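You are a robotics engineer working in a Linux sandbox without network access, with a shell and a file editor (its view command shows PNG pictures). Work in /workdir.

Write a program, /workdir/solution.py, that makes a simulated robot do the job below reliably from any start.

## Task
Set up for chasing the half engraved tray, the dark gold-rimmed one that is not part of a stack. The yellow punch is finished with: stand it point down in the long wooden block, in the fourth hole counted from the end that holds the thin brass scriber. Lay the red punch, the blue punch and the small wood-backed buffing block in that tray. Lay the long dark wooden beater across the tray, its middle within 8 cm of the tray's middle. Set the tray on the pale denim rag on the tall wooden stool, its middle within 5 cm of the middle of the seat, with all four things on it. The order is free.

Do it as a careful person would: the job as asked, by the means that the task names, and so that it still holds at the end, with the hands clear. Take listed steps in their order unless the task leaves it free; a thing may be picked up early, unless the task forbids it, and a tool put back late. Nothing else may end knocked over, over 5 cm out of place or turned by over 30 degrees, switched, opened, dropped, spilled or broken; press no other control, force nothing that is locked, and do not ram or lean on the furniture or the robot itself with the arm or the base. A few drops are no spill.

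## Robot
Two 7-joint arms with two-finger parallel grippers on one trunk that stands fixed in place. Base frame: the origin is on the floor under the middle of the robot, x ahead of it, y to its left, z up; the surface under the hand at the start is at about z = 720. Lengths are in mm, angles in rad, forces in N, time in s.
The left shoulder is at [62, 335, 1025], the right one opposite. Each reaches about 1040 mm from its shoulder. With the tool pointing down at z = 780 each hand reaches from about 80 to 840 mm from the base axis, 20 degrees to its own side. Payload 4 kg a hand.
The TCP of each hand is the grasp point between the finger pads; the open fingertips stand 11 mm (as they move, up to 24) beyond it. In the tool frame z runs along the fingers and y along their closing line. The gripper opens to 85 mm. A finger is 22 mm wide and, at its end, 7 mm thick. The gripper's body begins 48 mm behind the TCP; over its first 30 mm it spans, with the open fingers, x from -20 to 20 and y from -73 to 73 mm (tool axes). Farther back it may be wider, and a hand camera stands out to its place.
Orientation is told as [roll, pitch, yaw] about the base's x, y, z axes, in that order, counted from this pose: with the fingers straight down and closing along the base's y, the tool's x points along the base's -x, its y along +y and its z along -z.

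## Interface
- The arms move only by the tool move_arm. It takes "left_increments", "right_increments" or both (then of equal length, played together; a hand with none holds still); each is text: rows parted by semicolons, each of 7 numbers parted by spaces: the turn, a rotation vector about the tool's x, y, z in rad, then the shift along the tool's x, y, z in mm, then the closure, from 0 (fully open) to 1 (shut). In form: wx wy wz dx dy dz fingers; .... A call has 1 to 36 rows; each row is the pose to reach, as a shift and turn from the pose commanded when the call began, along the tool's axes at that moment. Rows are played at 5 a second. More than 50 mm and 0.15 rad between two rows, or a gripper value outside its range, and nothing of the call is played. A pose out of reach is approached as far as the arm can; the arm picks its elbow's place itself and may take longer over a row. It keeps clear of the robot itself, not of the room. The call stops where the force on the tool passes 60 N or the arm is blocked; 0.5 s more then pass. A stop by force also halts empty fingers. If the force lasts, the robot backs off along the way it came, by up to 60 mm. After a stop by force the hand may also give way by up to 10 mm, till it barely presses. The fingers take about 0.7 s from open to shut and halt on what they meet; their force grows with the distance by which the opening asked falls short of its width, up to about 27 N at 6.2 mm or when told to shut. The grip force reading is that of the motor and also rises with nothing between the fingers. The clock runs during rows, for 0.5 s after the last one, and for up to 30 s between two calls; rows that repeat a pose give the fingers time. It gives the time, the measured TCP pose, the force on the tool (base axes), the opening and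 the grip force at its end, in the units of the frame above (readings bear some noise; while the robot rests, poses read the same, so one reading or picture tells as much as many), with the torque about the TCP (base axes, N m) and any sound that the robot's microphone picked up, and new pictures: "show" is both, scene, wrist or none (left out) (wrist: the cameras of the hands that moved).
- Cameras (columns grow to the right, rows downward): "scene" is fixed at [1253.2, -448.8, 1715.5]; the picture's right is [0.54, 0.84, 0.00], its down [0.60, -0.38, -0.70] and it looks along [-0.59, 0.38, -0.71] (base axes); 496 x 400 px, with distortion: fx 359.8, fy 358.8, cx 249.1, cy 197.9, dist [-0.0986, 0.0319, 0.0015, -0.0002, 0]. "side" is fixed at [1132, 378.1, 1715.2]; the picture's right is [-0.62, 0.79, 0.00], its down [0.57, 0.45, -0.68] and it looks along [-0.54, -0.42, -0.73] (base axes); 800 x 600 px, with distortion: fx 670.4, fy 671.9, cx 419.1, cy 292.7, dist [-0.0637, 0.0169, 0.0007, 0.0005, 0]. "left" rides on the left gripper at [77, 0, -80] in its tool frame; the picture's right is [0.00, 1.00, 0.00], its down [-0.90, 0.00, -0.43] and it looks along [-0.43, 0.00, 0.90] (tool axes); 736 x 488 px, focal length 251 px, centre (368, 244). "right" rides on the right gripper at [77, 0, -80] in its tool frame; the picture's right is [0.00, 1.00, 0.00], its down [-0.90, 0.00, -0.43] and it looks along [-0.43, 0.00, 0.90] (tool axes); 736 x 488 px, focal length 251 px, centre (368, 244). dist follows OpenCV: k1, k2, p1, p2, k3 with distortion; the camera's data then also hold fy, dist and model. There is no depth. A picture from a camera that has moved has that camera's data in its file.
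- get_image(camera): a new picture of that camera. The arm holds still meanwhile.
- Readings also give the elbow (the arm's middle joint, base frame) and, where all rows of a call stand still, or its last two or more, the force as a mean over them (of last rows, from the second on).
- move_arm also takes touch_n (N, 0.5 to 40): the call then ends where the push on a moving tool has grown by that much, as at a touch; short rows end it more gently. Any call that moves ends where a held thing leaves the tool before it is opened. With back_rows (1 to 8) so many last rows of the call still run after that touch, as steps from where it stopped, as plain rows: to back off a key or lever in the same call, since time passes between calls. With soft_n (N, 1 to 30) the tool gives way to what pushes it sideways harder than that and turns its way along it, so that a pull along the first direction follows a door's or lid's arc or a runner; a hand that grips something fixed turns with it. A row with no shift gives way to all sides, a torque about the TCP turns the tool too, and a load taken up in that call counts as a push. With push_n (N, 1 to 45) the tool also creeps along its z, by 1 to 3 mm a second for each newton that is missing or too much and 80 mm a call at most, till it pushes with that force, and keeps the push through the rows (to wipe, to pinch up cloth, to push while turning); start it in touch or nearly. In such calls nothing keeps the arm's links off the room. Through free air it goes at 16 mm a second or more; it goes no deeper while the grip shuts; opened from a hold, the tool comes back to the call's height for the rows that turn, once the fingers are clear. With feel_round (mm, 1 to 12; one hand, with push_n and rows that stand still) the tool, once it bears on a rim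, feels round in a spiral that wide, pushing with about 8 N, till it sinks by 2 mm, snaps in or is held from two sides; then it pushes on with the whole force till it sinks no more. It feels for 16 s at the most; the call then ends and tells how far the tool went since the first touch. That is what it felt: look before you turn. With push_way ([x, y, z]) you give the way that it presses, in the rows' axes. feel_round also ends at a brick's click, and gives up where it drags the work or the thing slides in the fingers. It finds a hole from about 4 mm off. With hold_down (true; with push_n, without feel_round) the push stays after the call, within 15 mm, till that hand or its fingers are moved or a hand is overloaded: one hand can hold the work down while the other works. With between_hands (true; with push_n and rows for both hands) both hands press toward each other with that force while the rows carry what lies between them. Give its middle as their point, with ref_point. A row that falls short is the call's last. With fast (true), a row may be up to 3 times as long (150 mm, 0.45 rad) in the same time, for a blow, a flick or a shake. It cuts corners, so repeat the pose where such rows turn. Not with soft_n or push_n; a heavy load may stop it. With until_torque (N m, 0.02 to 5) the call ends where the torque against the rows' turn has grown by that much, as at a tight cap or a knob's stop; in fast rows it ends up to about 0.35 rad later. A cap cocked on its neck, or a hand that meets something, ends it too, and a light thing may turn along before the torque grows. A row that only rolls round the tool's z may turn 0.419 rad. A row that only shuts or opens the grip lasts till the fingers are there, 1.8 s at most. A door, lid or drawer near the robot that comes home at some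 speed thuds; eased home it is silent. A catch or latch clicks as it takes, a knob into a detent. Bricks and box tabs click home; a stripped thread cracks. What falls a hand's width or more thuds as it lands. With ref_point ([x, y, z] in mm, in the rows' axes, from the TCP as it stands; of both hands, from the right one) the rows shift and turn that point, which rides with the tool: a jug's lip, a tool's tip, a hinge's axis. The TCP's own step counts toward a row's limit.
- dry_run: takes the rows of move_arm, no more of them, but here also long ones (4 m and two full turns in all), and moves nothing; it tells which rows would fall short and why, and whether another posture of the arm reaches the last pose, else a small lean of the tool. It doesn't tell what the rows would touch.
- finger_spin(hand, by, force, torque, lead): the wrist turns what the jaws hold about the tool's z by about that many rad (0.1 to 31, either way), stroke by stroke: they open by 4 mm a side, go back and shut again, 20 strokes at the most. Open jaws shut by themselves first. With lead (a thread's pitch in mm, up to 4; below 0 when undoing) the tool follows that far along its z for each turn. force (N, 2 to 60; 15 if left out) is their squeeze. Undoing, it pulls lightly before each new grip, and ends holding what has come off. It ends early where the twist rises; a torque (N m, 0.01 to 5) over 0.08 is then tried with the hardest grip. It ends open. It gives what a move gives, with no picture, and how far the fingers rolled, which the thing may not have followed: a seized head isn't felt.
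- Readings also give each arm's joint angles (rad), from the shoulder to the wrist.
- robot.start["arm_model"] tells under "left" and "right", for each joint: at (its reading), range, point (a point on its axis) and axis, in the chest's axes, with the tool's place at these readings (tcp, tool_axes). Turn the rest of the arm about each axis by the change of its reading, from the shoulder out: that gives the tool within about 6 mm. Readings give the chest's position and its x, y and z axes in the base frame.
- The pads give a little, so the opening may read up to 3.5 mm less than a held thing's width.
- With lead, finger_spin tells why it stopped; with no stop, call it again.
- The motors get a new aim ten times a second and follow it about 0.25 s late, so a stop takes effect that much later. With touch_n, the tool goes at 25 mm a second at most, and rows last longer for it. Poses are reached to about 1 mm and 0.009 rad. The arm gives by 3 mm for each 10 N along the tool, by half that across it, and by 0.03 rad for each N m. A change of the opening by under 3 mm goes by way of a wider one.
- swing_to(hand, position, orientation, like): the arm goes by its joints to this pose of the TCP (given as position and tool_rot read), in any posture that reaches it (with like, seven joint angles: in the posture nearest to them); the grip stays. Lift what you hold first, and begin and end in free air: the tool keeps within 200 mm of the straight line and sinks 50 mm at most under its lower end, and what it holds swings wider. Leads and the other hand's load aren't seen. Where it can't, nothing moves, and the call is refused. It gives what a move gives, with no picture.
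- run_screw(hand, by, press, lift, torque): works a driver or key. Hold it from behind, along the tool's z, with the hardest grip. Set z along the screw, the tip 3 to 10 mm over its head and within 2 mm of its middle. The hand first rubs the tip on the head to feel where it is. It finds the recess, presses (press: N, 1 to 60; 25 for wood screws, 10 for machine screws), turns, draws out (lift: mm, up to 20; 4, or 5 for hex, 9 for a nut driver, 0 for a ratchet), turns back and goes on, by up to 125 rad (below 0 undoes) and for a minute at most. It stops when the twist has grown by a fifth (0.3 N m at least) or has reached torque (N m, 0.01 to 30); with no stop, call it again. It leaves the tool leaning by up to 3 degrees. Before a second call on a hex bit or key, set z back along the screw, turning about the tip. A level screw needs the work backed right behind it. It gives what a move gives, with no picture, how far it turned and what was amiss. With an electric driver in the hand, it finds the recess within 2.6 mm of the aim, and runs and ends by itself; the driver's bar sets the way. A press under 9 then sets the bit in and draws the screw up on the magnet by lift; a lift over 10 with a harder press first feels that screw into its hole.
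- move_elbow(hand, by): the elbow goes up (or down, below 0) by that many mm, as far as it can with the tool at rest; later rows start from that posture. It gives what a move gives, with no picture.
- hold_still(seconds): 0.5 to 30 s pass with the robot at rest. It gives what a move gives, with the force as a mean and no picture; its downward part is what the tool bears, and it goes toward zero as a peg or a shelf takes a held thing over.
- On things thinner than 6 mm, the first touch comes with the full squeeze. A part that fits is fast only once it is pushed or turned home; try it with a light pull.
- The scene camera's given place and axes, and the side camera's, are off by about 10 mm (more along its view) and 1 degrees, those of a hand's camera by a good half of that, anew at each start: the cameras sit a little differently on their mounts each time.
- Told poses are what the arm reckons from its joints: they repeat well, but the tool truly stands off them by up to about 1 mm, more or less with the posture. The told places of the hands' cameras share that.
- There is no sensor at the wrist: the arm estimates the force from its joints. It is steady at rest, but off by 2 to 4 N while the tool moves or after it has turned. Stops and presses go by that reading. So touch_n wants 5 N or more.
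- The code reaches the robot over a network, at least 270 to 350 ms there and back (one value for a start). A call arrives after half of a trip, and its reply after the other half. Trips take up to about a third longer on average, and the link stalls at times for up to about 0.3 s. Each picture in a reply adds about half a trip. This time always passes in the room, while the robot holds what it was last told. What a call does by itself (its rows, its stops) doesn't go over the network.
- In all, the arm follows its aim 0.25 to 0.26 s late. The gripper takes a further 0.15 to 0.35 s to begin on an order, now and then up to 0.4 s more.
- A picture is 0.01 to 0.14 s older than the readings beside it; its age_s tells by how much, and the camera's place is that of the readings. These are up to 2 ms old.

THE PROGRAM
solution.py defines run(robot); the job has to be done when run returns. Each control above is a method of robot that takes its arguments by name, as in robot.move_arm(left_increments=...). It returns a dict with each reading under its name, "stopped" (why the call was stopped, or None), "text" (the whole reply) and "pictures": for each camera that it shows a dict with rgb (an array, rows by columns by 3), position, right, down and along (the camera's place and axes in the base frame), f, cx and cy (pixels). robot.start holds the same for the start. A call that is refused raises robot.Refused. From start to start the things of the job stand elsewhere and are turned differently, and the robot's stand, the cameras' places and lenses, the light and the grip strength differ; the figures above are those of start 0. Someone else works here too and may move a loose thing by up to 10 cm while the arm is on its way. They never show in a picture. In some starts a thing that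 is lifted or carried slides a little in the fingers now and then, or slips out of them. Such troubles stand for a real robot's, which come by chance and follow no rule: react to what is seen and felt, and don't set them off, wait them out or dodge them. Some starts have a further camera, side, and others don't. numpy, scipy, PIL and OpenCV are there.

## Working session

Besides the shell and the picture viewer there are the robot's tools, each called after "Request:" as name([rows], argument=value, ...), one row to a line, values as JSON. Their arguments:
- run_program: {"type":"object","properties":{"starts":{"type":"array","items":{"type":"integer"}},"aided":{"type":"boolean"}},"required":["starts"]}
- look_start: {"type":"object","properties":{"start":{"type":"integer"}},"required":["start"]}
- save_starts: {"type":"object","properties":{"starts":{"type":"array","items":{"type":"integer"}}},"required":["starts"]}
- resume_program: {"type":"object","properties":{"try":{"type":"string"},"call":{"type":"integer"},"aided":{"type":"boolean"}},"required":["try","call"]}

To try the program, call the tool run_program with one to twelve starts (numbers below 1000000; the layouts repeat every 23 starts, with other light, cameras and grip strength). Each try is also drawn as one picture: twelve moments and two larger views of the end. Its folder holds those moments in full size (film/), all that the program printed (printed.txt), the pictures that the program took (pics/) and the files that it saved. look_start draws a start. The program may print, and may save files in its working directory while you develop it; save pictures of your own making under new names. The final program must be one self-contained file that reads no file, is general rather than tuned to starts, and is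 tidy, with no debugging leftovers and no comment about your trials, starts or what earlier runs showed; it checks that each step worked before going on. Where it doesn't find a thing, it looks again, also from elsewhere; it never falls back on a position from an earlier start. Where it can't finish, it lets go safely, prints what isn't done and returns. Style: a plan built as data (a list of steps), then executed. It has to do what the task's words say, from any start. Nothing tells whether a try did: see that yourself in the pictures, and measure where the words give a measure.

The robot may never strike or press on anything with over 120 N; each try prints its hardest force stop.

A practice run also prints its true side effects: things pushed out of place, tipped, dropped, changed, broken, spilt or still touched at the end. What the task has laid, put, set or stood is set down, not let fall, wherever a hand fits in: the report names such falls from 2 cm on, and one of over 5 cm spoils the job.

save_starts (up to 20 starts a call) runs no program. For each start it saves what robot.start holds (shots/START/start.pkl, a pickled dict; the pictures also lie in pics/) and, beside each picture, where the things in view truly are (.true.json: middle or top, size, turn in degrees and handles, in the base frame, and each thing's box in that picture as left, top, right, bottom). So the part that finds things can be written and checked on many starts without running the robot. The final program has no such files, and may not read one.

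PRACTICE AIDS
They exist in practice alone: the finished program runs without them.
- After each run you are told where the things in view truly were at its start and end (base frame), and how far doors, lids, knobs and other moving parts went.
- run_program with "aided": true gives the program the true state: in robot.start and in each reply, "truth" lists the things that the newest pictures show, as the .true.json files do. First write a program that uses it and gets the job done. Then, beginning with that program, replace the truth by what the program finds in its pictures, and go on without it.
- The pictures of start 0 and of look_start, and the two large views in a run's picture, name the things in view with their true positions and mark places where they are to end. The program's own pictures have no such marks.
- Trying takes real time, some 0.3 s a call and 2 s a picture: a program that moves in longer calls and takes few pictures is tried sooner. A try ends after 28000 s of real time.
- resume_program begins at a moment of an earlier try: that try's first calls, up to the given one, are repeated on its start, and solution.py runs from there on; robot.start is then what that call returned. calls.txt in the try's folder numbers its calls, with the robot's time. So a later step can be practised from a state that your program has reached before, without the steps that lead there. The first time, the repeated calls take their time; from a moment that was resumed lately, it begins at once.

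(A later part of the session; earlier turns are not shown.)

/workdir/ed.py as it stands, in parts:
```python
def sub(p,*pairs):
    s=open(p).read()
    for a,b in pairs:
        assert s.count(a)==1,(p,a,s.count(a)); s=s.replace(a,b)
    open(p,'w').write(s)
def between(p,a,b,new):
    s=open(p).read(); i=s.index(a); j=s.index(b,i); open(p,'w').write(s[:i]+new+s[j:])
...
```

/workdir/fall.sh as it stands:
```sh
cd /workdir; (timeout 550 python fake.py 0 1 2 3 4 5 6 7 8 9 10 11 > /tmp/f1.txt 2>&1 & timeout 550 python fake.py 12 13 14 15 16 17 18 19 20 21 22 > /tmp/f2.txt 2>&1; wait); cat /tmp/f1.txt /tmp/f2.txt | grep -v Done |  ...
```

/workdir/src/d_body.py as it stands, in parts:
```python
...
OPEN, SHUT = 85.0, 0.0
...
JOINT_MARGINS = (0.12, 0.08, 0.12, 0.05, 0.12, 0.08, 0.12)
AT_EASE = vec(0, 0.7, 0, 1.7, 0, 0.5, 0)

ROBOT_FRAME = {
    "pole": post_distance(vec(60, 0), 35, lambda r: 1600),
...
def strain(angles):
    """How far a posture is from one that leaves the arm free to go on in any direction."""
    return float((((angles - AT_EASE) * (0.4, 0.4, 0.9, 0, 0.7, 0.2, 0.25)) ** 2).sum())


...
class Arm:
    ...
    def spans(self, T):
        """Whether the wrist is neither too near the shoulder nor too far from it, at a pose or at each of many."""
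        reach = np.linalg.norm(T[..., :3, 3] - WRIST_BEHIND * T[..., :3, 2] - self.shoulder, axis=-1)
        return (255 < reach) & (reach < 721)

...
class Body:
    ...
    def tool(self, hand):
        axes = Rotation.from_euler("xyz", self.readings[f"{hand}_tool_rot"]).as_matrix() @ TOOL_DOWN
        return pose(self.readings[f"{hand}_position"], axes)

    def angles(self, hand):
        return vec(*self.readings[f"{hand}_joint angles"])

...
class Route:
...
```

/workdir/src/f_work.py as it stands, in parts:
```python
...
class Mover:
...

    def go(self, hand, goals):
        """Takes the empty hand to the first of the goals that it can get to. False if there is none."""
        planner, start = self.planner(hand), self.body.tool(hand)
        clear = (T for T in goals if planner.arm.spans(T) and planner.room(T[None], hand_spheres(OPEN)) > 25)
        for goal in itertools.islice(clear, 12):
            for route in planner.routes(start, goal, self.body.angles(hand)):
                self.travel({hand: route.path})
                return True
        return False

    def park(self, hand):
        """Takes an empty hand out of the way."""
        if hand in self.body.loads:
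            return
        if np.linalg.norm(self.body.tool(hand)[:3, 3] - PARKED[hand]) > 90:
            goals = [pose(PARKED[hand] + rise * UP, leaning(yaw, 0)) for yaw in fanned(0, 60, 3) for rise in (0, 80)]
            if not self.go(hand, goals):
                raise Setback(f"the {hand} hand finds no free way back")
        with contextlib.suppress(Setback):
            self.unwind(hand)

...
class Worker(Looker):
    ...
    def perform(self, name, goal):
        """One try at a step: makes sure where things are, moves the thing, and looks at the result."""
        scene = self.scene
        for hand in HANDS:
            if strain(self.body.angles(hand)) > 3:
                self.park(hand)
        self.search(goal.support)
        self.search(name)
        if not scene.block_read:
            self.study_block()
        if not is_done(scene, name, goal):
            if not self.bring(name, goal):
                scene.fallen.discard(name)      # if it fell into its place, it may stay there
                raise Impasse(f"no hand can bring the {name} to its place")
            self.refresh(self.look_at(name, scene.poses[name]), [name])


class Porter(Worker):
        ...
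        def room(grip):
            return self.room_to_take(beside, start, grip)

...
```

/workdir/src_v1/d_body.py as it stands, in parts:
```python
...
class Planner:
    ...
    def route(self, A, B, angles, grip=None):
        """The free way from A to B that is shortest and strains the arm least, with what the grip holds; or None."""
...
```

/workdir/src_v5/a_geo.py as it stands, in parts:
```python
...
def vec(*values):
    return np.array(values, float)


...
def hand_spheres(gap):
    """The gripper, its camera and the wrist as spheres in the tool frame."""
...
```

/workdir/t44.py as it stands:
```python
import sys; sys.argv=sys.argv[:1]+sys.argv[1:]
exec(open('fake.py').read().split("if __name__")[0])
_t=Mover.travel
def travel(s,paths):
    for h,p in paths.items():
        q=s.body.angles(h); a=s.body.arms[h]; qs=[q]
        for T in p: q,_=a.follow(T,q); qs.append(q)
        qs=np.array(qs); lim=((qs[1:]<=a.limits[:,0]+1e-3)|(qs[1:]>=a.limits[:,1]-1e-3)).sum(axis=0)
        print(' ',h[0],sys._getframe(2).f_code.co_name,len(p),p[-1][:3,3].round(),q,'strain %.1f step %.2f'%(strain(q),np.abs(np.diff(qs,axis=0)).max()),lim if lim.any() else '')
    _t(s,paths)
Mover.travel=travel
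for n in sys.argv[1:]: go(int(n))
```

```bash
cd /workdir; cp -r src src_v6; cat > e14.py <<'EOF'
from ed import *
between(F,'    def go(self, hand, goals):','    def park(self, hand):','''    def go(self, hand, goals):
        """Takes the empty hand to one of the goals, the first if that strains its arm little. False if it cannot."""
        planner, start, routes = self.planner(hand), self.body.tool(hand), []
        clear = (T for T in goals if planner.arm.spans(T) and planner.room(T[None], hand_spheres(OPEN)) > 25)
        for goal in itertools.islice(clear, 14):
            routes += planner.routes(start, goal, self.body.angles(hand))
            if any(strain(route.angles) < MUCH_STRAIN for route in routes):
                break
        if routes:
            self.travel({hand: min(routes, key=Route.cost).path})
        return bool(routes)

''')
sub(F,('if strain(self.body.angles(hand)) > 3:','if strain(self.body.angles(hand)) > MUCH_STRAIN:'))
sub(D,('AT_EASE = vec(0, 0.7, 0, 1.7, 0, 0.5, 0)\n','AT_EASE = vec(0, 0.7, 0, 1.7, 0, 0.5, 0)\nMUCH_STRAIN = 3.0\n'))
EOF
cat ed.py; python e14.py; grep -n "def go" -A16 src/f_work.py; time python t44.py 3 6
```

```text
def sub(p,*pairs):
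    s=open(p).read()
    for a,b in pairs:
        assert s.count(a)==1,(p,a,s.count(a)); s=s.replace(a,b)
    open(p,'w').write(s)
def between(p,a,b,new):
    s=open(p).read(); i=s.index(a); j=s.index(b,i); open(p,'w').write(s[:i]+new+s[j:])
A,B,C,D,E,F=['src/'+n for n in 'a_geo.py b_view.py c_find.py d_body.py e_goals.py f_work.py'.split()]
106:    def go(self, hand, goals):
107-        """Takes the empty hand to one of the goals, the first if that strains its arm little. False if it cannot."""
108-        planner, start, routes = self.planner(hand), self.body.tool(hand), []
109-        clear = (T for T in goals if planner.arm.spans(T) and planner.room(T[None], hand_spheres(OPEN)) > 25)
110-        for goal in itertools.islice(clear, 14):
111-            routes += planner.routes(start, goal, self.body.angles(hand))
112-            if any(strain(route.angles) < MUCH_STRAIN for route in routes):
113-                break
114-        if routes:
115-            self.travel({hand: min(routes, key=Route.cost).path})
116-        return bool(routes)
117-
118-    def park(self, hand):
119-        """Takes an empty hand out of the way."""
120-        if hand in self.body.loads:
121-            return
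122-        if np.linalg.norm(self.body.tool(hand)[:3, 3] - PARKED[hand]) > 90:
  r view_from 15 [ 380. -420. 1130.] [-0.15  0.15  0.48  1.5  -0.35  1.71  2.19] strain 0.7 step 0.05 
  l view_from 15 [ 400.  230. 1200.] [ 0.35  0.06  0.41  1.37 -0.38  1.73  1.57] strain 0.5 step 0.08 
  l view_from 14 [ 540.  300. 1300.] [ 0.31 -0.16  0.28  1.54 -0.1   0.9   0.19] strain 0.2 step 0.11 
  l view_from 9 [ 600.   40. 1300.] [ 0.84  0.41 -0.01  0.88  0.77  1.42 -1.05] strain 0.5 step 0.15 
  l view_from 6 [ 758.  205. 1289.] [ 0.02  0.34 -0.23  1.15  0.15  0.66 -0.08] strain 0.1 step 0.25 
  l view_from 13 [513. 279. 926.] [-0.65  0.48 -0.67  1.89 -0.16  0.67  1.23] strain 0.5 step 0.15 
  l park 11 [ 350.  430. 1100.] [-0.69 -0.   -0.35  1.69 -0.    1.46  0.34] strain 0.3 step 0.09 
  r bring 24 [481. 271. 901.] [ 1.25  0.84  0.2   1.78 -0.6  -0.58  0.18] strain 0.5 step 0.12 
  r put 28 [ 539. -141.  863.] [ 0.57  1.05  0.74  1.01 -0.67  1.75 -0.02] strain 0.8 step 0.16 
  r park 11 [ 350. -430. 1100.] [ 0.81 -0.08  1.08  1.72  0.07  1.46  0.26] strain 1.2 step 0.18 
  l view_from 15 [ 498. -116.  932.] [ 0.4   0.67 -0.66  1.54  0.68  0.69 -0.51] strain 0.6 step 0.10 
  l park 15 [ 350.  430. 1100.] [-0.78 -0.   -0.44  1.69 -0.    1.46  0.34] strain 0.4 step 0.11 
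  r bring 28 [471. -50. 892.] [ 0.29  0.56 -0.63  1.83  0.82  0.79  1.75] strain 0.9 step 0.05 
  r put 58 [513. 258. 901.] [ 0.81  0.99 -0.46  1.77 -0.62 -1.07  0.59] strain 0.6 step 0.10 
  r park 18 [ 350. -430. 1100.] [-1.66  0.31 -1.68  1.67  0.31  1.51  1.  ] strain 2.9 step 0.45 
  l view_from 13 [446. 335. 942.] [-0.83  0.28 -0.24  2.41 -1.4   0.74  2.49] strain 1.5 step 0.26 
  l bring 14 [342. 170. 882.] [ 0.53  0.28  0.02  2.14 -0.01  0.72 -0.5 ] strain 0.1 step 0.23 
  l put 15 [525. -98. 866.] [ 0.75  0.92  0.01  0.98 -0.01  1.24 -0.64] strain 0.1 step 0.14 
  l view_from 8 [501. -75. 932.] [ 0.64  0.53 -0.15  1.65  0.15  0.54 -0.11] strain 0.1 step 0.12 
  l bring 16 [362. 267. 885.] [-0.41  0.35 -0.76  2.16  0.35  0.75  1.86] strain 0.8 step 0.13 
  l put 31 [537.  22. 869.] [ 0.55  0.77 -0.03  1.3   0.03  1.07 -0.5 ] strain 0.1 step 0.09 
  l view_from 7 [509.  40. 943.] [ 0.45  0.39 -0.17  1.85  0.14  0.48 -0.11] strain 0.1 step 0.10 
  l park 12 [ 350.  430. 1100.] [-0.12 -0.02  0.21  1.7   0.    1.46  0.33] strain 0.2 step 0.09 
  r bring 24 [ 545. -393.  883.] [ 0.1   0.6   0.37  1.61 -0.25  0.97 -2.53] strain 0.6 step 0.13 
  r put 34 [530. -50. 898.] [ 0.32  0.73 -0.39  1.34  0.28  1.13 -0.84] strain 0.2 step 0.06 
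  r park 12 [ 350. -430. 1100.] [-0.58 -0.01 -0.24  1.69 -0.    1.46  0.34] strain 0.2 step 0.13 
  l view_from 13 [ 505.  -29. 1052.] [ 0.47  0.36 -0.29  1.51  0.15  0.85 -0.11] strain 0.1 step 0.06 
  l bring 19 [456. 128. 969.] [-0.95  0.67 -1.3   2.35  0.75 -0.1   1.87] strain 2.0 step 0.14 
  r bring 12 [ 491. -236.  965.] [-0.69  0.42 -0.38  2.34 -1.59  0.79  1.45] strain 1.6 step 0.25 
  l bring 52 [ 879.  314. 1141.] [-0.45  1.15 -1.5   0.47  0.68  1.15  2.58] strain 2.6 step 0.12 
  r bring 52 [ 921.   21. 1141.] [ 0.27  1.   -0.02  0.49 -0.55  0.65 -0.46] strain 0.2 step 0.14 
  r park 18 [ 350. -430. 1100.] [-0.27 -0.01  0.07  1.7   0.    1.46  0.34] strain 0.1 step 0.14 
  l view_from 28 [ 758.  205. 1310.] [-0.3   0.44 -0.85  1.06  0.63  0.8  -0.34] strain 0.8 step 0.13 
  l park 13 [ 350.  430. 1100.] [-1.21  0.01 -0.87  1.68  0.01  1.46  0.34] strain 1.0 step 0.09 
Done.
3 t=283 calls=95 cpu=24 blue r az39/l64 >175 sw yell r az-0/l18 >35 sw red  l az-0/l0 >-5 buff l az-140/l0 >-5 beat r az-165/l0 >-5 [3s d=0 side110/sk10/sw12/in side-94/sk-30/sw12/out]
  r view_from 15 [ 380. -420. 1130.] [-0.13  0.15  0.5   1.5  -0.35  1.72  2.19] strain 0.7 step 0.06 
  l view_from 15 [ 400.  230. 1200.] [ 0.31  0.06  0.36  1.36 -0.38  1.73  1.57] strain 0.5 step 0.08 
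  l view_from 14 [ 540.  300. 1300.] [ 0.27 -0.16  0.25  1.54 -0.12  0.9   0.2 ] strain 0.2 step 0.11 
  l view_from 9 [ 600.   40. 1300.] [ 0.82  0.41 -0.04  0.88  0.79  1.43 -1.06] strain 0.5 step 0.16 
  l view_from 5 [ 708.  206. 1289.] [ 0.03  0.21 -0.19  1.32  0.07  0.61 -0.04] strain 0.1 step 0.35 
  l view_from 13 [464. 279. 926.] [-0.56  0.34 -0.46  2.04 -0.42  0.68  1.51] strain 0.5 step 0.19 
  l park 13 [ 350.  430. 1100.] [-0.56 -0.01 -0.22  1.69 -0.    1.46  0.34] strain 0.2 step 0.11 
  r bring 24 [434. 268. 901.] [ 1.24  0.8   0.08  1.87 -0.61 -0.68  0.24] strain 0.5 step 0.11 
  r put 59 [ 453. -138.  863.] [ 0.51  0.42 -0.21  2.18  1.12  0.45  1.35] strain 0.8 step 0.16 
  r park 27 [ 350. -430. 1100.] [ 0.05 -0.02  0.38  1.71  0.01  1.46  0.33] strain 0.2 step 0.05 
  l view_from 15 [ 449. -114.  932.] [ 0.45  0.59 -0.61  1.66  0.62  0.61 -0.5 ] strain 0.5 step 0.09 
  l park 15 [ 350.  430. 1100.] [-0.64 -0.01 -0.3   1.69 -0.    1.46  0.34] strain 0.3 step 0.10 
  r bring 28 [421. -50. 892.] [ 0.57  0.43 -0.32  1.96  0.63  0.66  1.81] strain 0.5 step 0.06 
  r put 61 [461. 263. 901.] [ 1.14  0.99 -0.3   1.63 -1.11 -1.19  0.63] strain 1.0 step 0.09 
  r park 25 [ 350. -430. 1100.] [-0.57 -0.01 -0.23  1.69 -0.    1.46  2.43] strain 0.6 step 0.17 
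  l view_from 17 [413. 187. 942.] [ 0.67  0.53 -0.45  2.    1.    1.34 -2.6 ] strain 1.2 step 0.20 
  l bring 15 [292. 170. 882.] [-0.13  0.33 -0.9   2.24  0.39  0.73 -1.03] strain 0.8 step 0.16 
  l put 15 [475. -98. 866.] [ 0.48  0.94 -0.71  1.16  0.59  1.24 -1.06] strain 0.7 step 0.12 
  l view_from 24 [452. -74. 932.] [ 0.43  0.51 -0.52  1.76  0.52  0.54 -0.43] strain 0.4 step 0.19 
  l bring 13 [277. 278. 880.] [-0.15  0.31 -0.41  2.21  0.09  0.91 -0.26] strain 0.2 step 0.07 
  l put 22 [488.  23. 865.] [ 0.43  0.64 -0.08  1.63 -0.27  0.8  -1.77] strain 0.3 step 0.10 
  l view_from 25 [461.  41. 943.] [ 0.48  0.3  -0.17  1.97  0.11  0.43 -0.08] strain 0.1 step 0.12 
  l park 11 [ 350.  430. 1100.] [-0.07 -0.02  0.26  1.71  0.01  1.46  0.33] strain 0.2 step 0.10 
  r bring 12 [ 754. -295.  883.] [-0.16  1.01 -0.18  0.83 -0.19  1.21  1.32] strain 0.2 step 0.15 
  r put 23 [476. -50. 901.] [ 1.18  0.52  0.62  1.84 -0.09  0.61 -0.71] strain 0.6 step 0.19 
  r park 13 [ 350. -430. 1100.] [ 0.68 -0.06  0.96  1.72  0.05  1.46  0.28] strain 1.0 step 0.11 
  l view_from 12 [ 456.  -28. 1052.] [ 0.5   0.27 -0.29  1.63  0.12  0.82 -0.09] strain 0.1 step 0.06 
  l bring 19 [397. 125. 969.] [-1.06  0.89 -1.5   2.32  0.26  0.22  2.35] strain 2.4 step 0.18 
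  r bring 11 [ 454. -238.  965.] [ 0.22  0.48  0.93  2.41 -1.49  1.43  1.51] strain 2.0 step 0.16 
  l bring 52 [ 810.  306. 1141.] [-0.47  1.11 -1.33  0.41  0.37  1.42  2.61] strain 2.0 step 0.14 
  r bring 52 [ 882.   20. 1141.] [ 0.41  0.99  0.77  0.56 -1.47  1.01 -0.15] strain 1.6 step 0.13 
  r park 17 [ 350. -430. 1100.] [ 0.83 -0.09  1.09  1.72  0.08  1.46  0.25] strain 1.2 step 0.15 
  l view_from 27 [ 708.  206. 1310.] [-0.26  0.26 -0.62  1.23  0.32  0.7  -0.2 ] strain 0.4 step 0.15 
  l park 12 [ 350.  430. 1100.] [-0.78 -0.   -0.44  1.69 -0.    1.46  0.34] strain 0.4 step 0.08 
Done.
6 t=294 calls=97 cpu=21 blue r az42/l64 >-6 yell r az-0/l18 >20 red  l az-0/l0 >-6 buff l az177/l15 >-96 beat r az68/l20 >-6 [3s d=0 side118/sk-10/sw12/out side-90/sk-30/sw6/out] sw
real	0m45.582s
user	0m45.497s
sys	0m0.056s
```

```bash
cd /workdir; time sh fall.sh; awk 'length>120' src/*.py
```

```text
1 0 t=288 cpu=16 blue r 37/l64 >169 sw sw yell r -0/l18 >20 red  l 0/l0 >-11 buff l 85/l0 >-11 beat r 177/l0 >-11 [3s d=0 side110/sk10/sw12/in side-90/sk-30/sw12/out]
1 1 t=281 cpu=17 blue r 11/l64 >-0 yell r 0/l18 >20 sw red  l 0/l0 >-0 buff l -124/l0 >-0 beat r -12/l0 >-0 [3s d=-10 side110/sk10/sw24/in side-94/sk-30/sw6/out]
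1 2 t=285 cpu=14 blue r 40/l64 >-12 yell r -0/l18 >20 red  l -0/l0 >-12 buff l 123/l15 >168 beat r 6/l0 >-12 [3s d=0 side118/sk-10/sw12/out side-94/sk-30/sw0/out]
1 3 t=283 cpu=24 blue r 39/l64 >175 sw yell r -0/l18 >35 sw red  l -0/l0 >-5 buff l -140/l0 >-5 beat r -165/l0 >-5 [3s d=0 side110/sk10/sw12/in side-94/sk-30/sw12/out]
1 4 t=276 cpu=24 blue r 39/l64 >175 sw sw yell r -0/l18 >35 sw red  l 90/l11 >85 buff l -4/l0 >-5 beat r 15/l0 >-5 [3s d=0 side110/sk10/sw12/in side-94/sk-30/sw12/out]
1 5 t=286 cpu=17 blue r 40/l64 >-12 yell r -0/l18 >20 red  l -0/l0 >-12 buff l 167/l15 >168 beat r 0/l0 >-12 [3s d=0 side118/sk-10/sw12/out side-94/sk-30/sw0/out]
1 6 t=294 cpu=24 blue r 42/l64 >-6 yell r -0/l18 >20 red  l -0/l0 >-6 buff l 177/l15 >-96 beat r 68/l20 >-6 [3s d=0 side118/sk-10/sw12/out side-90/sk-30/sw6/out] sw
1 7 t=312 cpu=23 blue r 42/l64 >-6 yell r -0/l18 >20 red  l -0/l0 >-6 buff l 130/l0 >-6 beat r -155/l0 >-6 [4s d=0 side118/sk-10/sw12/out side-90/sk-30/sw6/out]
1 8 t=291 cpu=17 blue r 40/l64 >-12 sw yell r -0/l18 >20 red  l -0/l0 >-12 buff l 101/l15 >168 beat r -42/l0 >-12 [3s d=0 side118/sk-10/sw12/out side-94/sk-30/sw0/out]
1 9 t=296 cpu=28 blue r 44/l72 >-0 yell r -0/l18 >35 sw red  l -0/l0 >0 buff l -170/l15 >-180 beat r 145/l0 >0 [4s d=0 side118/sk-10/sw18/out side-94/sk-20/sw12/out] sw
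1 10 t=289 cpu=20 blue r 11/l64 >-0 yell r 0/l18 >20 sw red  l 0/l0 >0 buff l 155/l0 >0 beat r 7/l0 >0 [4s d=-10 side110/sk10/sw24/in side-94/sk-30/sw6/out]
1 11 t=287 cpu=19 blue r 42/l64 >-6 yell r -0/l18 >20 red  l -0/l0 >-6 buff l -55/l0 >-6 beat r 15/l0 >-6 [3s d=0 side118/sk-10/sw12/out side-90/sk-30/sw6/out] sw
1 12 t=283 cpu=15 blue r 37/l64 >169 sw sw yell r -0/l18 >20 sw red  l 0/l0 >-11 buff l -146/l0 >-11 beat r -42/l0 >-11 [3s d=0 side110/sk10/sw12/in side-90/sk-30/sw12/out]
1 13 t=309 cpu=23 blue r 44/l72 >-0 yell r -0/l18 >35 sw red  l -0/l0 >0 buff l 124/l0 >0 beat r -154/l0 >0 [3s d=0 side118/sk-10/sw18/out side-94/sk-20/sw12/out]
1 14 t=281 cpu=14 blue r 37/l64 >169 sw sw yell r -0/l18 >20 red  l 0/l0 >-11 buff l -125/l0 >-11 beat r -2/l0 >-11 sw [3s d=0 side110/sk10/sw12/in side-90/sk-30/sw12/out]
1 15 t=294 cpu=19 blue r 42/l64 >-6 yell r -0/l18 >20 sw red  l -0/l0 >-6 buff l -121/l15 >174 beat r -67/l0 >-6 [3s d=0 side118/sk-10/sw12/out side-90/sk-30/sw6/out] sw
1 16 t=288 cpu=25 blue r 39/l64 >175 sw yell r -0/l18 >35 sw red  l 0/l0 >-5 buff l 132/l0 >-5 beat r -173/l0 >-5 [3s d=0 side110/sk10/sw12/in side-94/sk-30/sw12/out]
1 17 t=287 cpu=21 blue r 11/l64 >-0 yell r -0/l18 >20 sw red  l -0/l0 >0 buff l -43/l0 >-0 beat r 29/l0 >-0 [4s d=-10 side110/sk10/sw24/in side-94/sk-30/sw6/out]
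1 18 t=284 cpu=20 blue r 11/l64 >-0 yell r -0/l18 >20 sw red  l -0/l0 >0 buff l 59/l0 >0 beat r 161/l0 >0 [4s d=-10 side110/sk10/sw24/in side-94/sk-30/sw6/out]
1 19 t=281 cpu=17 blue r 37/l64 >169 sw yell r -0/l18 >20 red  l -0/l0 >-11 buff l -140/l0 >-11 beat r -11/l0 >-11 sw [4s d=0 side110/sk10/sw12/in side-90/sk-30/sw12/out]
1 20 t=307 cpu=26 blue r 44/l72 >-0 yell r -0/l18 >35 sw red  l 180/l15 >0 buff l -164/l0 >-0 beat r -158/l0 >0 [3s d=0 side118/sk-10/sw18/out side-94/sk-20/sw12/out]
1 21 t=281 cpu=16 blue r 37/l64 >169 sw yell r -0/l18 >20 red  l 0/l0 >-11 buff l 8/l0 >-11 beat r 164/l0 >169 [4s d=0 side110/sk10/sw12/in side-90/sk-30/sw12/out] sw
1 22 t=285 cpu=32 blue r 39/l64 >175 sw sw yell r -0/l18 >35 sw red  l 0/l0 >-5 buff l 59/l0 >-5 beat r -154/l0 >-5 [3s d=0 side110/sk10/sw12/in side-94/sk-30/sw12/out]
real	4m2.344s
user	7m29.897s
sys	0m0.221s
```

```bash
cd /workdir; cat src/[a-f]_*.py > solution.py; cp solution.py sol_035.py; python -c "import solution"; python -m pyflakes solution.py 2>/dev/null; python -c "print([(n,n%23) for n in range(506,530)])"
```

```text
[(506, 0), (507, 1), (508, 2), (509, 3), (510, 4), (511, 5), (512, 6), (513, 7), (514, 8), (515, 9), (516, 10), (517, 11), (518, 12), (519, 13), (520, 14), (521, 15), (522, 16), (523, 17), (524, 18), (525, 19), (526, 20), (527, 21), (528, 22), (529, 0)]
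```

Request:
run_program(starts=[417,506,508,509,512,519])

```text
start 417: the program ran to its end; ended at 422 s after 151 calls; force stops 0; side effects: none; picture: runs/036_start417/film.png
truly, at the start (base frame, mm): yellow dot punch middle [502.0, -50.0, 737.0], turned -90.0 degrees; third hole from the left in the punch block top [530.0, 270.0, 728.0], turned -90.0 degrees; red scale punch middle [342.0, 170.0, 726.0], turned 0.0 degrees; half engraved tray middle [530.0, -50.0, 741.0], turned -90.0 degrees; blue ring punch middle [530.0, 310.0, 776.0], turned -90.0 degrees; felt buffing block middle [362.0, 267.0, 737.0], turned -140.0 degrees; wooden beater middle [545.0, -393.0, 735.0], turned -165.0 degrees; seat of the work stool top [945.0, 182.0, 1076.0], turned -90.0 degrees
truly, at the end (base frame, mm): yellow dot punch middle [526.0, 267.0, 776.0], turned 111.0 degrees; third hole from the left in the punch block top [528.0, 269.0, 728.0], turned -90.0 degrees; red scale punch middle [935.0, 121.0, 1093.0], turned 85.0 degrees; half engraved tray middle [941.0, 169.0, 1096.0], turned -89.0 degrees; blue ring punch middle [937.0, 80.0, 1092.0], turned -94.0 degrees; felt buffing block middle [983.0, 219.0, 1104.0], turned 174.0 degrees; wooden beater middle [940.0, 168.0, 1130.0], turned 175.0 degrees; seat of the work stool top [945.0, 182.0, 1076.0], turned -90.0 degrees; knotted plastic bag middle [384.0, 545.0, 740.0]; plain tray middle [672.0, 587.0, 952.0], turned 36.0 degrees; plain tray middle [675.0, 594.0, 963.0], turned -72.0 degrees; plain tray middle [677.0, 600.0, 974.0], turned -162.0 degrees; plain tray middle [670.0, 585.0, 941.0], turned -90.0 degrees; plain tray middle [667.0, 583.0, 930.0], turned 36.0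 degrees; green star punch middle [352.0, -570.0, 726.0], turned -90.0 degrees; plain tray middle [667.0, 580.0, 918.0], turned 72.0 degrees
Setback: the red punch is no longer in the left hand.
Setback: the beater is no longer in the right hand.
Done.

start 506: the program ran to its end; ended at 451 s after 153 calls; force stops 0; side effects: none; picture: runs/036_start506/film.png
truly, at the start (base frame, mm): yellow dot punch middle [502.0, -100.0, 737.0], turned -90.0 degrees; third hole from the left in the punch block top [530.0, 220.0, 728.0], turned -90.0 degrees; red scale punch middle [342.0, 120.0, 726.0], turned 0.0 degrees; half engraved tray middle [530.0, -100.0, 741.0], turned -90.0 degrees; blue ring punch middle [530.0, 260.0, 776.0], turned -90.0 degrees; felt buffing block middle [299.0, 220.0, 737.0], turned 85.0 degrees; wooden beater middle [564.0, -487.0, 735.0], turned 177.0 degrees; seat of the work stool top [945.0, 132.0, 1076.0], turned -90.0 degrees
truly, at the end (base frame, mm): yellow dot punch middle [527.0, 216.0, 776.0], turned 110.0 degrees; third hole from the left in the punch block top [529.0, 218.0, 728.0], turned -90.0 degrees; red scale punch middle [931.0, 75.0, 1092.0], turned -12.0 degrees; half engraved tray middle [938.0, 122.0, 1096.0], turned -91.0 degrees; blue ring punch middle [926.0, 34.0, 1093.0], turned -101.0 degrees; felt buffing block middle [953.0, 192.0, 1103.0], turned -12.0 degrees; wooden beater middle [940.0, 122.0, 1129.0], turned -10.0 degrees; seat of the work stool top [945.0, 132.0, 1076.0], turned -90.0 degrees; knotted plastic bag middle [384.0, 495.0, 740.0]; plain tray middle [672.0, 537.0, 952.0], turned 36.0 degrees; plain tray middle [677.0, 550.0, 974.0], turned -162.0 degrees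; plain tray middle [675.0, 544.0, 963.0], turned -72.0 degrees; plain tray middle [670.0, 535.0, 941.0], turned -90.0 degrees; plain tray middle [667.0, 533.0, 930.0], turned 36.0 degrees; plain tray middle [667.0, 530.0, 918.0], turned 72.0 degrees; plain tray middle [666.0, 531.0, 907.0], turned 144.0 degrees
Setback: the left arm could not follow the tray from the posture that it is in.
Done.

start 508: the program ran to its end; ended at 418 s after 139 calls; force stops 0; side effects: none; picture: runs/036_start508/film.png
truly, at the start (base frame, mm): yellow dot punch middle [452.0, -100.0, 737.0], turned -90.0 degrees; third hole from the left in the punch block top [480.0, 220.0, 728.0], turned -90.0 degrees; red scale punch middle [292.0, 120.0, 726.0], turned 0.0 degrees; half engraved tray middle [480.0, -100.0, 741.0], turned -90.0 degrees; blue ring punch middle [480.0, 260.0, 776.0], turned -90.0 degrees; felt buffing block middle [277.0, 204.0, 737.0], turned 123.0 degrees; wooden beater middle [563.0, -476.0, 735.0], turned 6.0 degrees; seat of the work stool top [895.0, 132.0, 1076.0], turned -90.0 degrees
truly, at the end (base frame, mm): yellow dot punch middle [477.0, 216.0, 776.0], turned 113.0 degrees; third hole from the left in the punch block top [479.0, 218.0, 728.0], turned -90.0 degrees; red scale punch middle [879.0, 83.0, 1092.0], turned -3.0 degrees; half engraved tray middle [884.0, 130.0, 1096.0], turned -91.0 degrees; blue ring punch middle [866.0, 45.0, 1092.0], turned 78.0 degrees; felt buffing block middle [903.0, 200.0, 1103.0], turned 167.0 degrees; wooden beater middle [886.0, 130.0, 1130.0], turned -13.0 degrees; seat of the work stool top [895.0, 132.0, 1076.0], turned -90.0 degrees; plain tray middle [627.0, 550.0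, 974.0], turned -162.0 degrees; plain tray middle [625.0, 544.0, 963.0], turned -72.0 degrees; plain tray middle [622.0, 537.0, 952.0], turned 36.0 degrees; plain tray middle [620.0, 535.0, 941.0], turned -90.0 degrees; plain tray middle [617.0, 533.0, 930.0], turned 36.0 degrees; plain tray middle [617.0, 530.0, 918.0], turned 72.0 degrees; plain tray middle [616.0, 531.0, 907.0], turned 144.0 degrees; plain tray middle [616.0, 529.0, 896.0], turned 72.0 degrees
Setback: the left arm cannot go on from the posture that it has taken.
Done.

start 509: the program ran to its end; ended at 394 s after 132 calls; force stops 0; side effects: none; picture: runs/036_start509/film.png
truly, at the start (base frame, mm): yellow dot punch middle [502.0, -50.0, 737.0], turned -90.0 degrees; third hole from the left in the punch block top [530.0, 270.0, 728.0], turned -90.0 degrees; red scale punch middle [342.0, 170.0, 726.0], turned 0.0 degrees; half engraved tray middle [530.0, -50.0, 741.0], turned -90.0 degrees; blue ring punch middle [530.0, 310.0, 776.0], turned -90.0 degrees; felt buffing block middle [362.0, 267.0, 737.0], turned -140.0 degrees; wooden beater middle [545.0, -393.0, 735.0], turned -165.0 degrees; seat of the work stool top [945.0, 182.0, 1076.0], turned -90.0 degrees
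truly, at the end (base frame, mm): yellow dot punch middle [526.0, 267.0, 776.0], turned 110.0 degrees; third hole from the left in the punch block top [529.0, 269.0, 728.0], turned -90.0 degrees; red scale punch middle [935.0, 123.0, 1092.0], turned -5.0 degrees; half engraved tray middle [938.0, 170.0, 1096.0], turned -90.0 degrees; blue ring punch middle [927.0, 78.0, 1093.0], turned -96.0 degrees; felt buffing block middle [944.0, 242.0, 1103.0], turned 174.0 degrees; wooden beater middle [942.0, 170.0, 1130.0], turned 174.0 degrees; seat of the work stool top [945.0, 182.0, 1076.0], turned -90.0 degrees; knotted plastic bag middle [384.0, 545.0, 740.0]; plain tray middle [672.0, 587.0, 952.0], turned 36.0 degrees; plain tray middle [675.0, 594.0, 963.0], turned -72.0 degrees; plain tray middle [677.0, 600.0, 974.0], turned -162.0 degrees; plain tray middle [670.0, 585.0, 941.0], turned -90.0 degrees; plain tray middle [667.0, 583.0, 930.0], turned 36.0 degrees; green star punch middle [352.0, -570.0, 726.0], turned -90.0 degrees; plain tray middle [667.0, 580.0, 918.0], turned 72.0 degrees
Done.

start 512: the program ran to its end; ended at 546 s after 172 calls; force stops 0; side effects: none; picture: runs/036_start512/film.png
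truly, at the start (base frame, mm): yellow dot punch middle [452.0, -50.0, 737.0], turned -90.0 degrees; third hole from the left in the punch block top [480.0, 270.0, 728.0], turned -90.0 degrees; red scale punch middle [292.0, 170.0, 726.0], turned 0.0 degrees; half engraved tray middle [480.0, -50.0, 741.0], turned -90.0 degrees; blue ring punch middle [480.0, 310.0, 776.0], turned -90.0 degrees; felt buffing block middle [262.0, 279.0, 737.0], turned 87.0 degrees; wooden beater middle [762.0, -275.0, 735.0], turned 68.0 degrees; seat of the work stool top [895.0, 182.0, 1076.0], turned -90.0 degrees
truly, at the end (base frame, mm): yellow dot punch middle [477.0, 267.0, 776.0], turned -55.0 degrees; third hole from the left in the punch block top [479.0, 269.0, 728.0], turned -90.0 degrees; red scale punch middle [887.0, 94.0, 1092.0], turned -7.0 degrees; half engraved tray middle [893.0, 142.0, 1096.0], turned -92.0 degrees; blue ring punch middle [879.0, 52.0, 1093.0], turned -98.0 degrees; felt buffing block middle [905.0, 214.0, 1103.0], turned 173.0 degrees; wooden beater middle [896.0, 142.0, 1130.0], turned -9.0 degrees; seat of the work stool top [895.0, 182.0, 1076.0], turned -90.0 degrees; plain tray middle [622.0, 587.0, 952.0], turned 36.0 degrees; plain tray middle [625.0, 594.0, 963.0], turned -72.0 degrees; plain tray middle [627.0, 600.0, 974.0], turned -162.0 degrees; plain tray middle [620.0, 585.0, 941.0], turned -90.0 degrees; plain tray middle [617.0, 583.0, 930.0], turned 36.0 degrees; plain tray middle [617.0, 580.0, 918.0], turned 72.0 degrees; plain tray middle [616.0, 581.0, 907.0], turned 144.0 degrees; knotted plastic bag middle [334.0, 545.0, 740.0]
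Setback: the blue punch is no longer in the right hand.
Setback: the yellow punch is no longer in the right hand.
Done.

start 519: the program ran to its end; ended at 411 s after 135 calls; force stops 0; side effects: none; picture: runs/036_start519/film.png
truly, at the start (base frame, mm): yellow dot punch middle [452.0, 0.0, 737.0], turned -90.0 degrees; third hole from the left in the punch block top [480.0, 320.0, 728.0], turned -90.0 degrees; red scale punch middle [292.0, 220.0, 726.0], turned 0.0 degrees; half engraved tray middle [480.0, 0.0, 741.0], turned -90.0 degrees; blue ring punch middle [480.0, 360.0, 776.0], turned -90.0 degrees; felt buffing block middle [345.0, 303.0, 737.0], turned 124.0 degrees; wooden beater middle [335.0, -343.0, 735.0], turned -154.0 degrees; seat of the work stool top [895.0, 232.0, 1076.0], turned -90.0 degrees
truly, at the end (base frame, mm): yellow dot punch middle [476.0, 316.0, 776.0], turned 124.0 degrees; third hole from the left in the punch block top [478.0, 318.0, 728.0], turned -90.0 degrees; red scale punch middle [890.0, 177.0, 1092.0], turned -1.0 degrees; half engraved tray middle [891.0, 219.0, 1096.0], turned -91.0 degrees; blue ring punch middle [908.0, 156.0, 1093.0], turned 91.0 degrees; felt buffing block middle [893.0, 291.0, 1103.0], turned -1.0 degrees; wooden beater middle [890.0, 219.0, 1130.0], turned 179.0 degrees; seat of the work stool top [895.0, 232.0, 1076.0], turned -90.0 degrees; plain tray middle [622.0, 637.0, 952.0], turned 36.0 degrees; plain tray middle [625.0, 644.0, 963.0], turned -72.0 degrees; plain tray middle [619.0, 636.0, 941.0], turned -90.0 degrees; plain tray middle [627.0, 651.0, 974.0], turned -162.0 degrees; plain tray middle [617.0, 633.0, 930.0], turned 36.0 degrees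; knotted plastic bag middle [334.0, 595.0, 740.0]; plain tray middle [617.0, 631.0, 918.0], turned 72.0 degrees; plain tray middle [615.0, 631.0, 907.0], turned 144.0 degrees
Done.
```

```bash
cd /workdir; ls runs/036_start512 runs/036_start512/pics | head -80; cat runs/036_start512/printed.txt; tail -40 runs/036_start512/calls.txt | cut -c1-220
```

```text
runs/036_start512:
calls.txt
film
film.png
pics
printed.txt
solution.py

runs/036_start512/pics:
000_left.json
000_left.png
000_right.json
000_right.png
000_scene.json
000_scene.png
000_side.json
000_side.png
002_right.json
002_right.png
005_left.json
005_left.png
008_left.json
008_left.png
011_left.json
011_left.png
015_left.json
015_left.png
018_left.json
018_left.png
021_left.json
021_left.png
026_right.json
026_right.png
038_left.json
038_left.png
042_left.json
042_left.png
055_left.json
055_left.png
063_left.json
063_left.png
068_right.json
068_right.png
079_left.json
079_left.png
083_right.json
083_right.png
095_right.json
095_right.png
098_left.json
098_left.png
114_left.json
114_left.png
116_left.json
116_left.png
125_left.json
125_left.png
132_left.json
132_left.png
134_left.json
134_left.png
136_left.json
136_left.png
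143_left.json
143_left.png
150_left.json
150_left.png
153_right.json
153_right.png
160_right.json
160_right.png
168_left.json
168_left.png
170_right.json
170_right.png
181_left.json
181_left.png
184_left.json
184_left.png
189_right.json
Setback: the blue punch is no longer in the right hand.
Setback: the yellow punch is no longer in the right hand.
Done.
133 425.6 s move_arm
134 425.9 s get_image
135 437.4 s move_arm
136 437.7 s get_image
137 441.7 s move_arm
138 444.7 s move_arm
139 446.3 s move_arm
140 449.5 s move_arm
141 451.3 s move_arm
142 454.1 s move_arm
143 457.8 s move_arm
144 462.0 s swing_to
145 463.4 s move_arm
146 463.7 s get_image
147 473.8 s move_arm
148 474.1 s get_image
149 478.1 s move_arm
150 481.1 s move_arm
151 482.5 s move_arm
152 485.5 s move_arm
153 485.8 s get_image
154 489.2 s move_arm
155 492.2 s move_arm
156 493.8 s move_arm
157 499.7 s move_arm
158 505.3 s move_arm
159 507.7 s move_arm
160 509.5 s move_arm
161 511.5 s move_arm
162 512.9 s move_arm
163 516.5 s move_arm
164 517.9 s move_arm
165 519.9 s move_arm
166 524.3 s move_arm
167 530.1 s move_arm
168 532.0 s move_arm
169 532.3 s get_image
170 540.2 s move_arm
171 540.5 s get_image
172 546.1 s move_arm
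```

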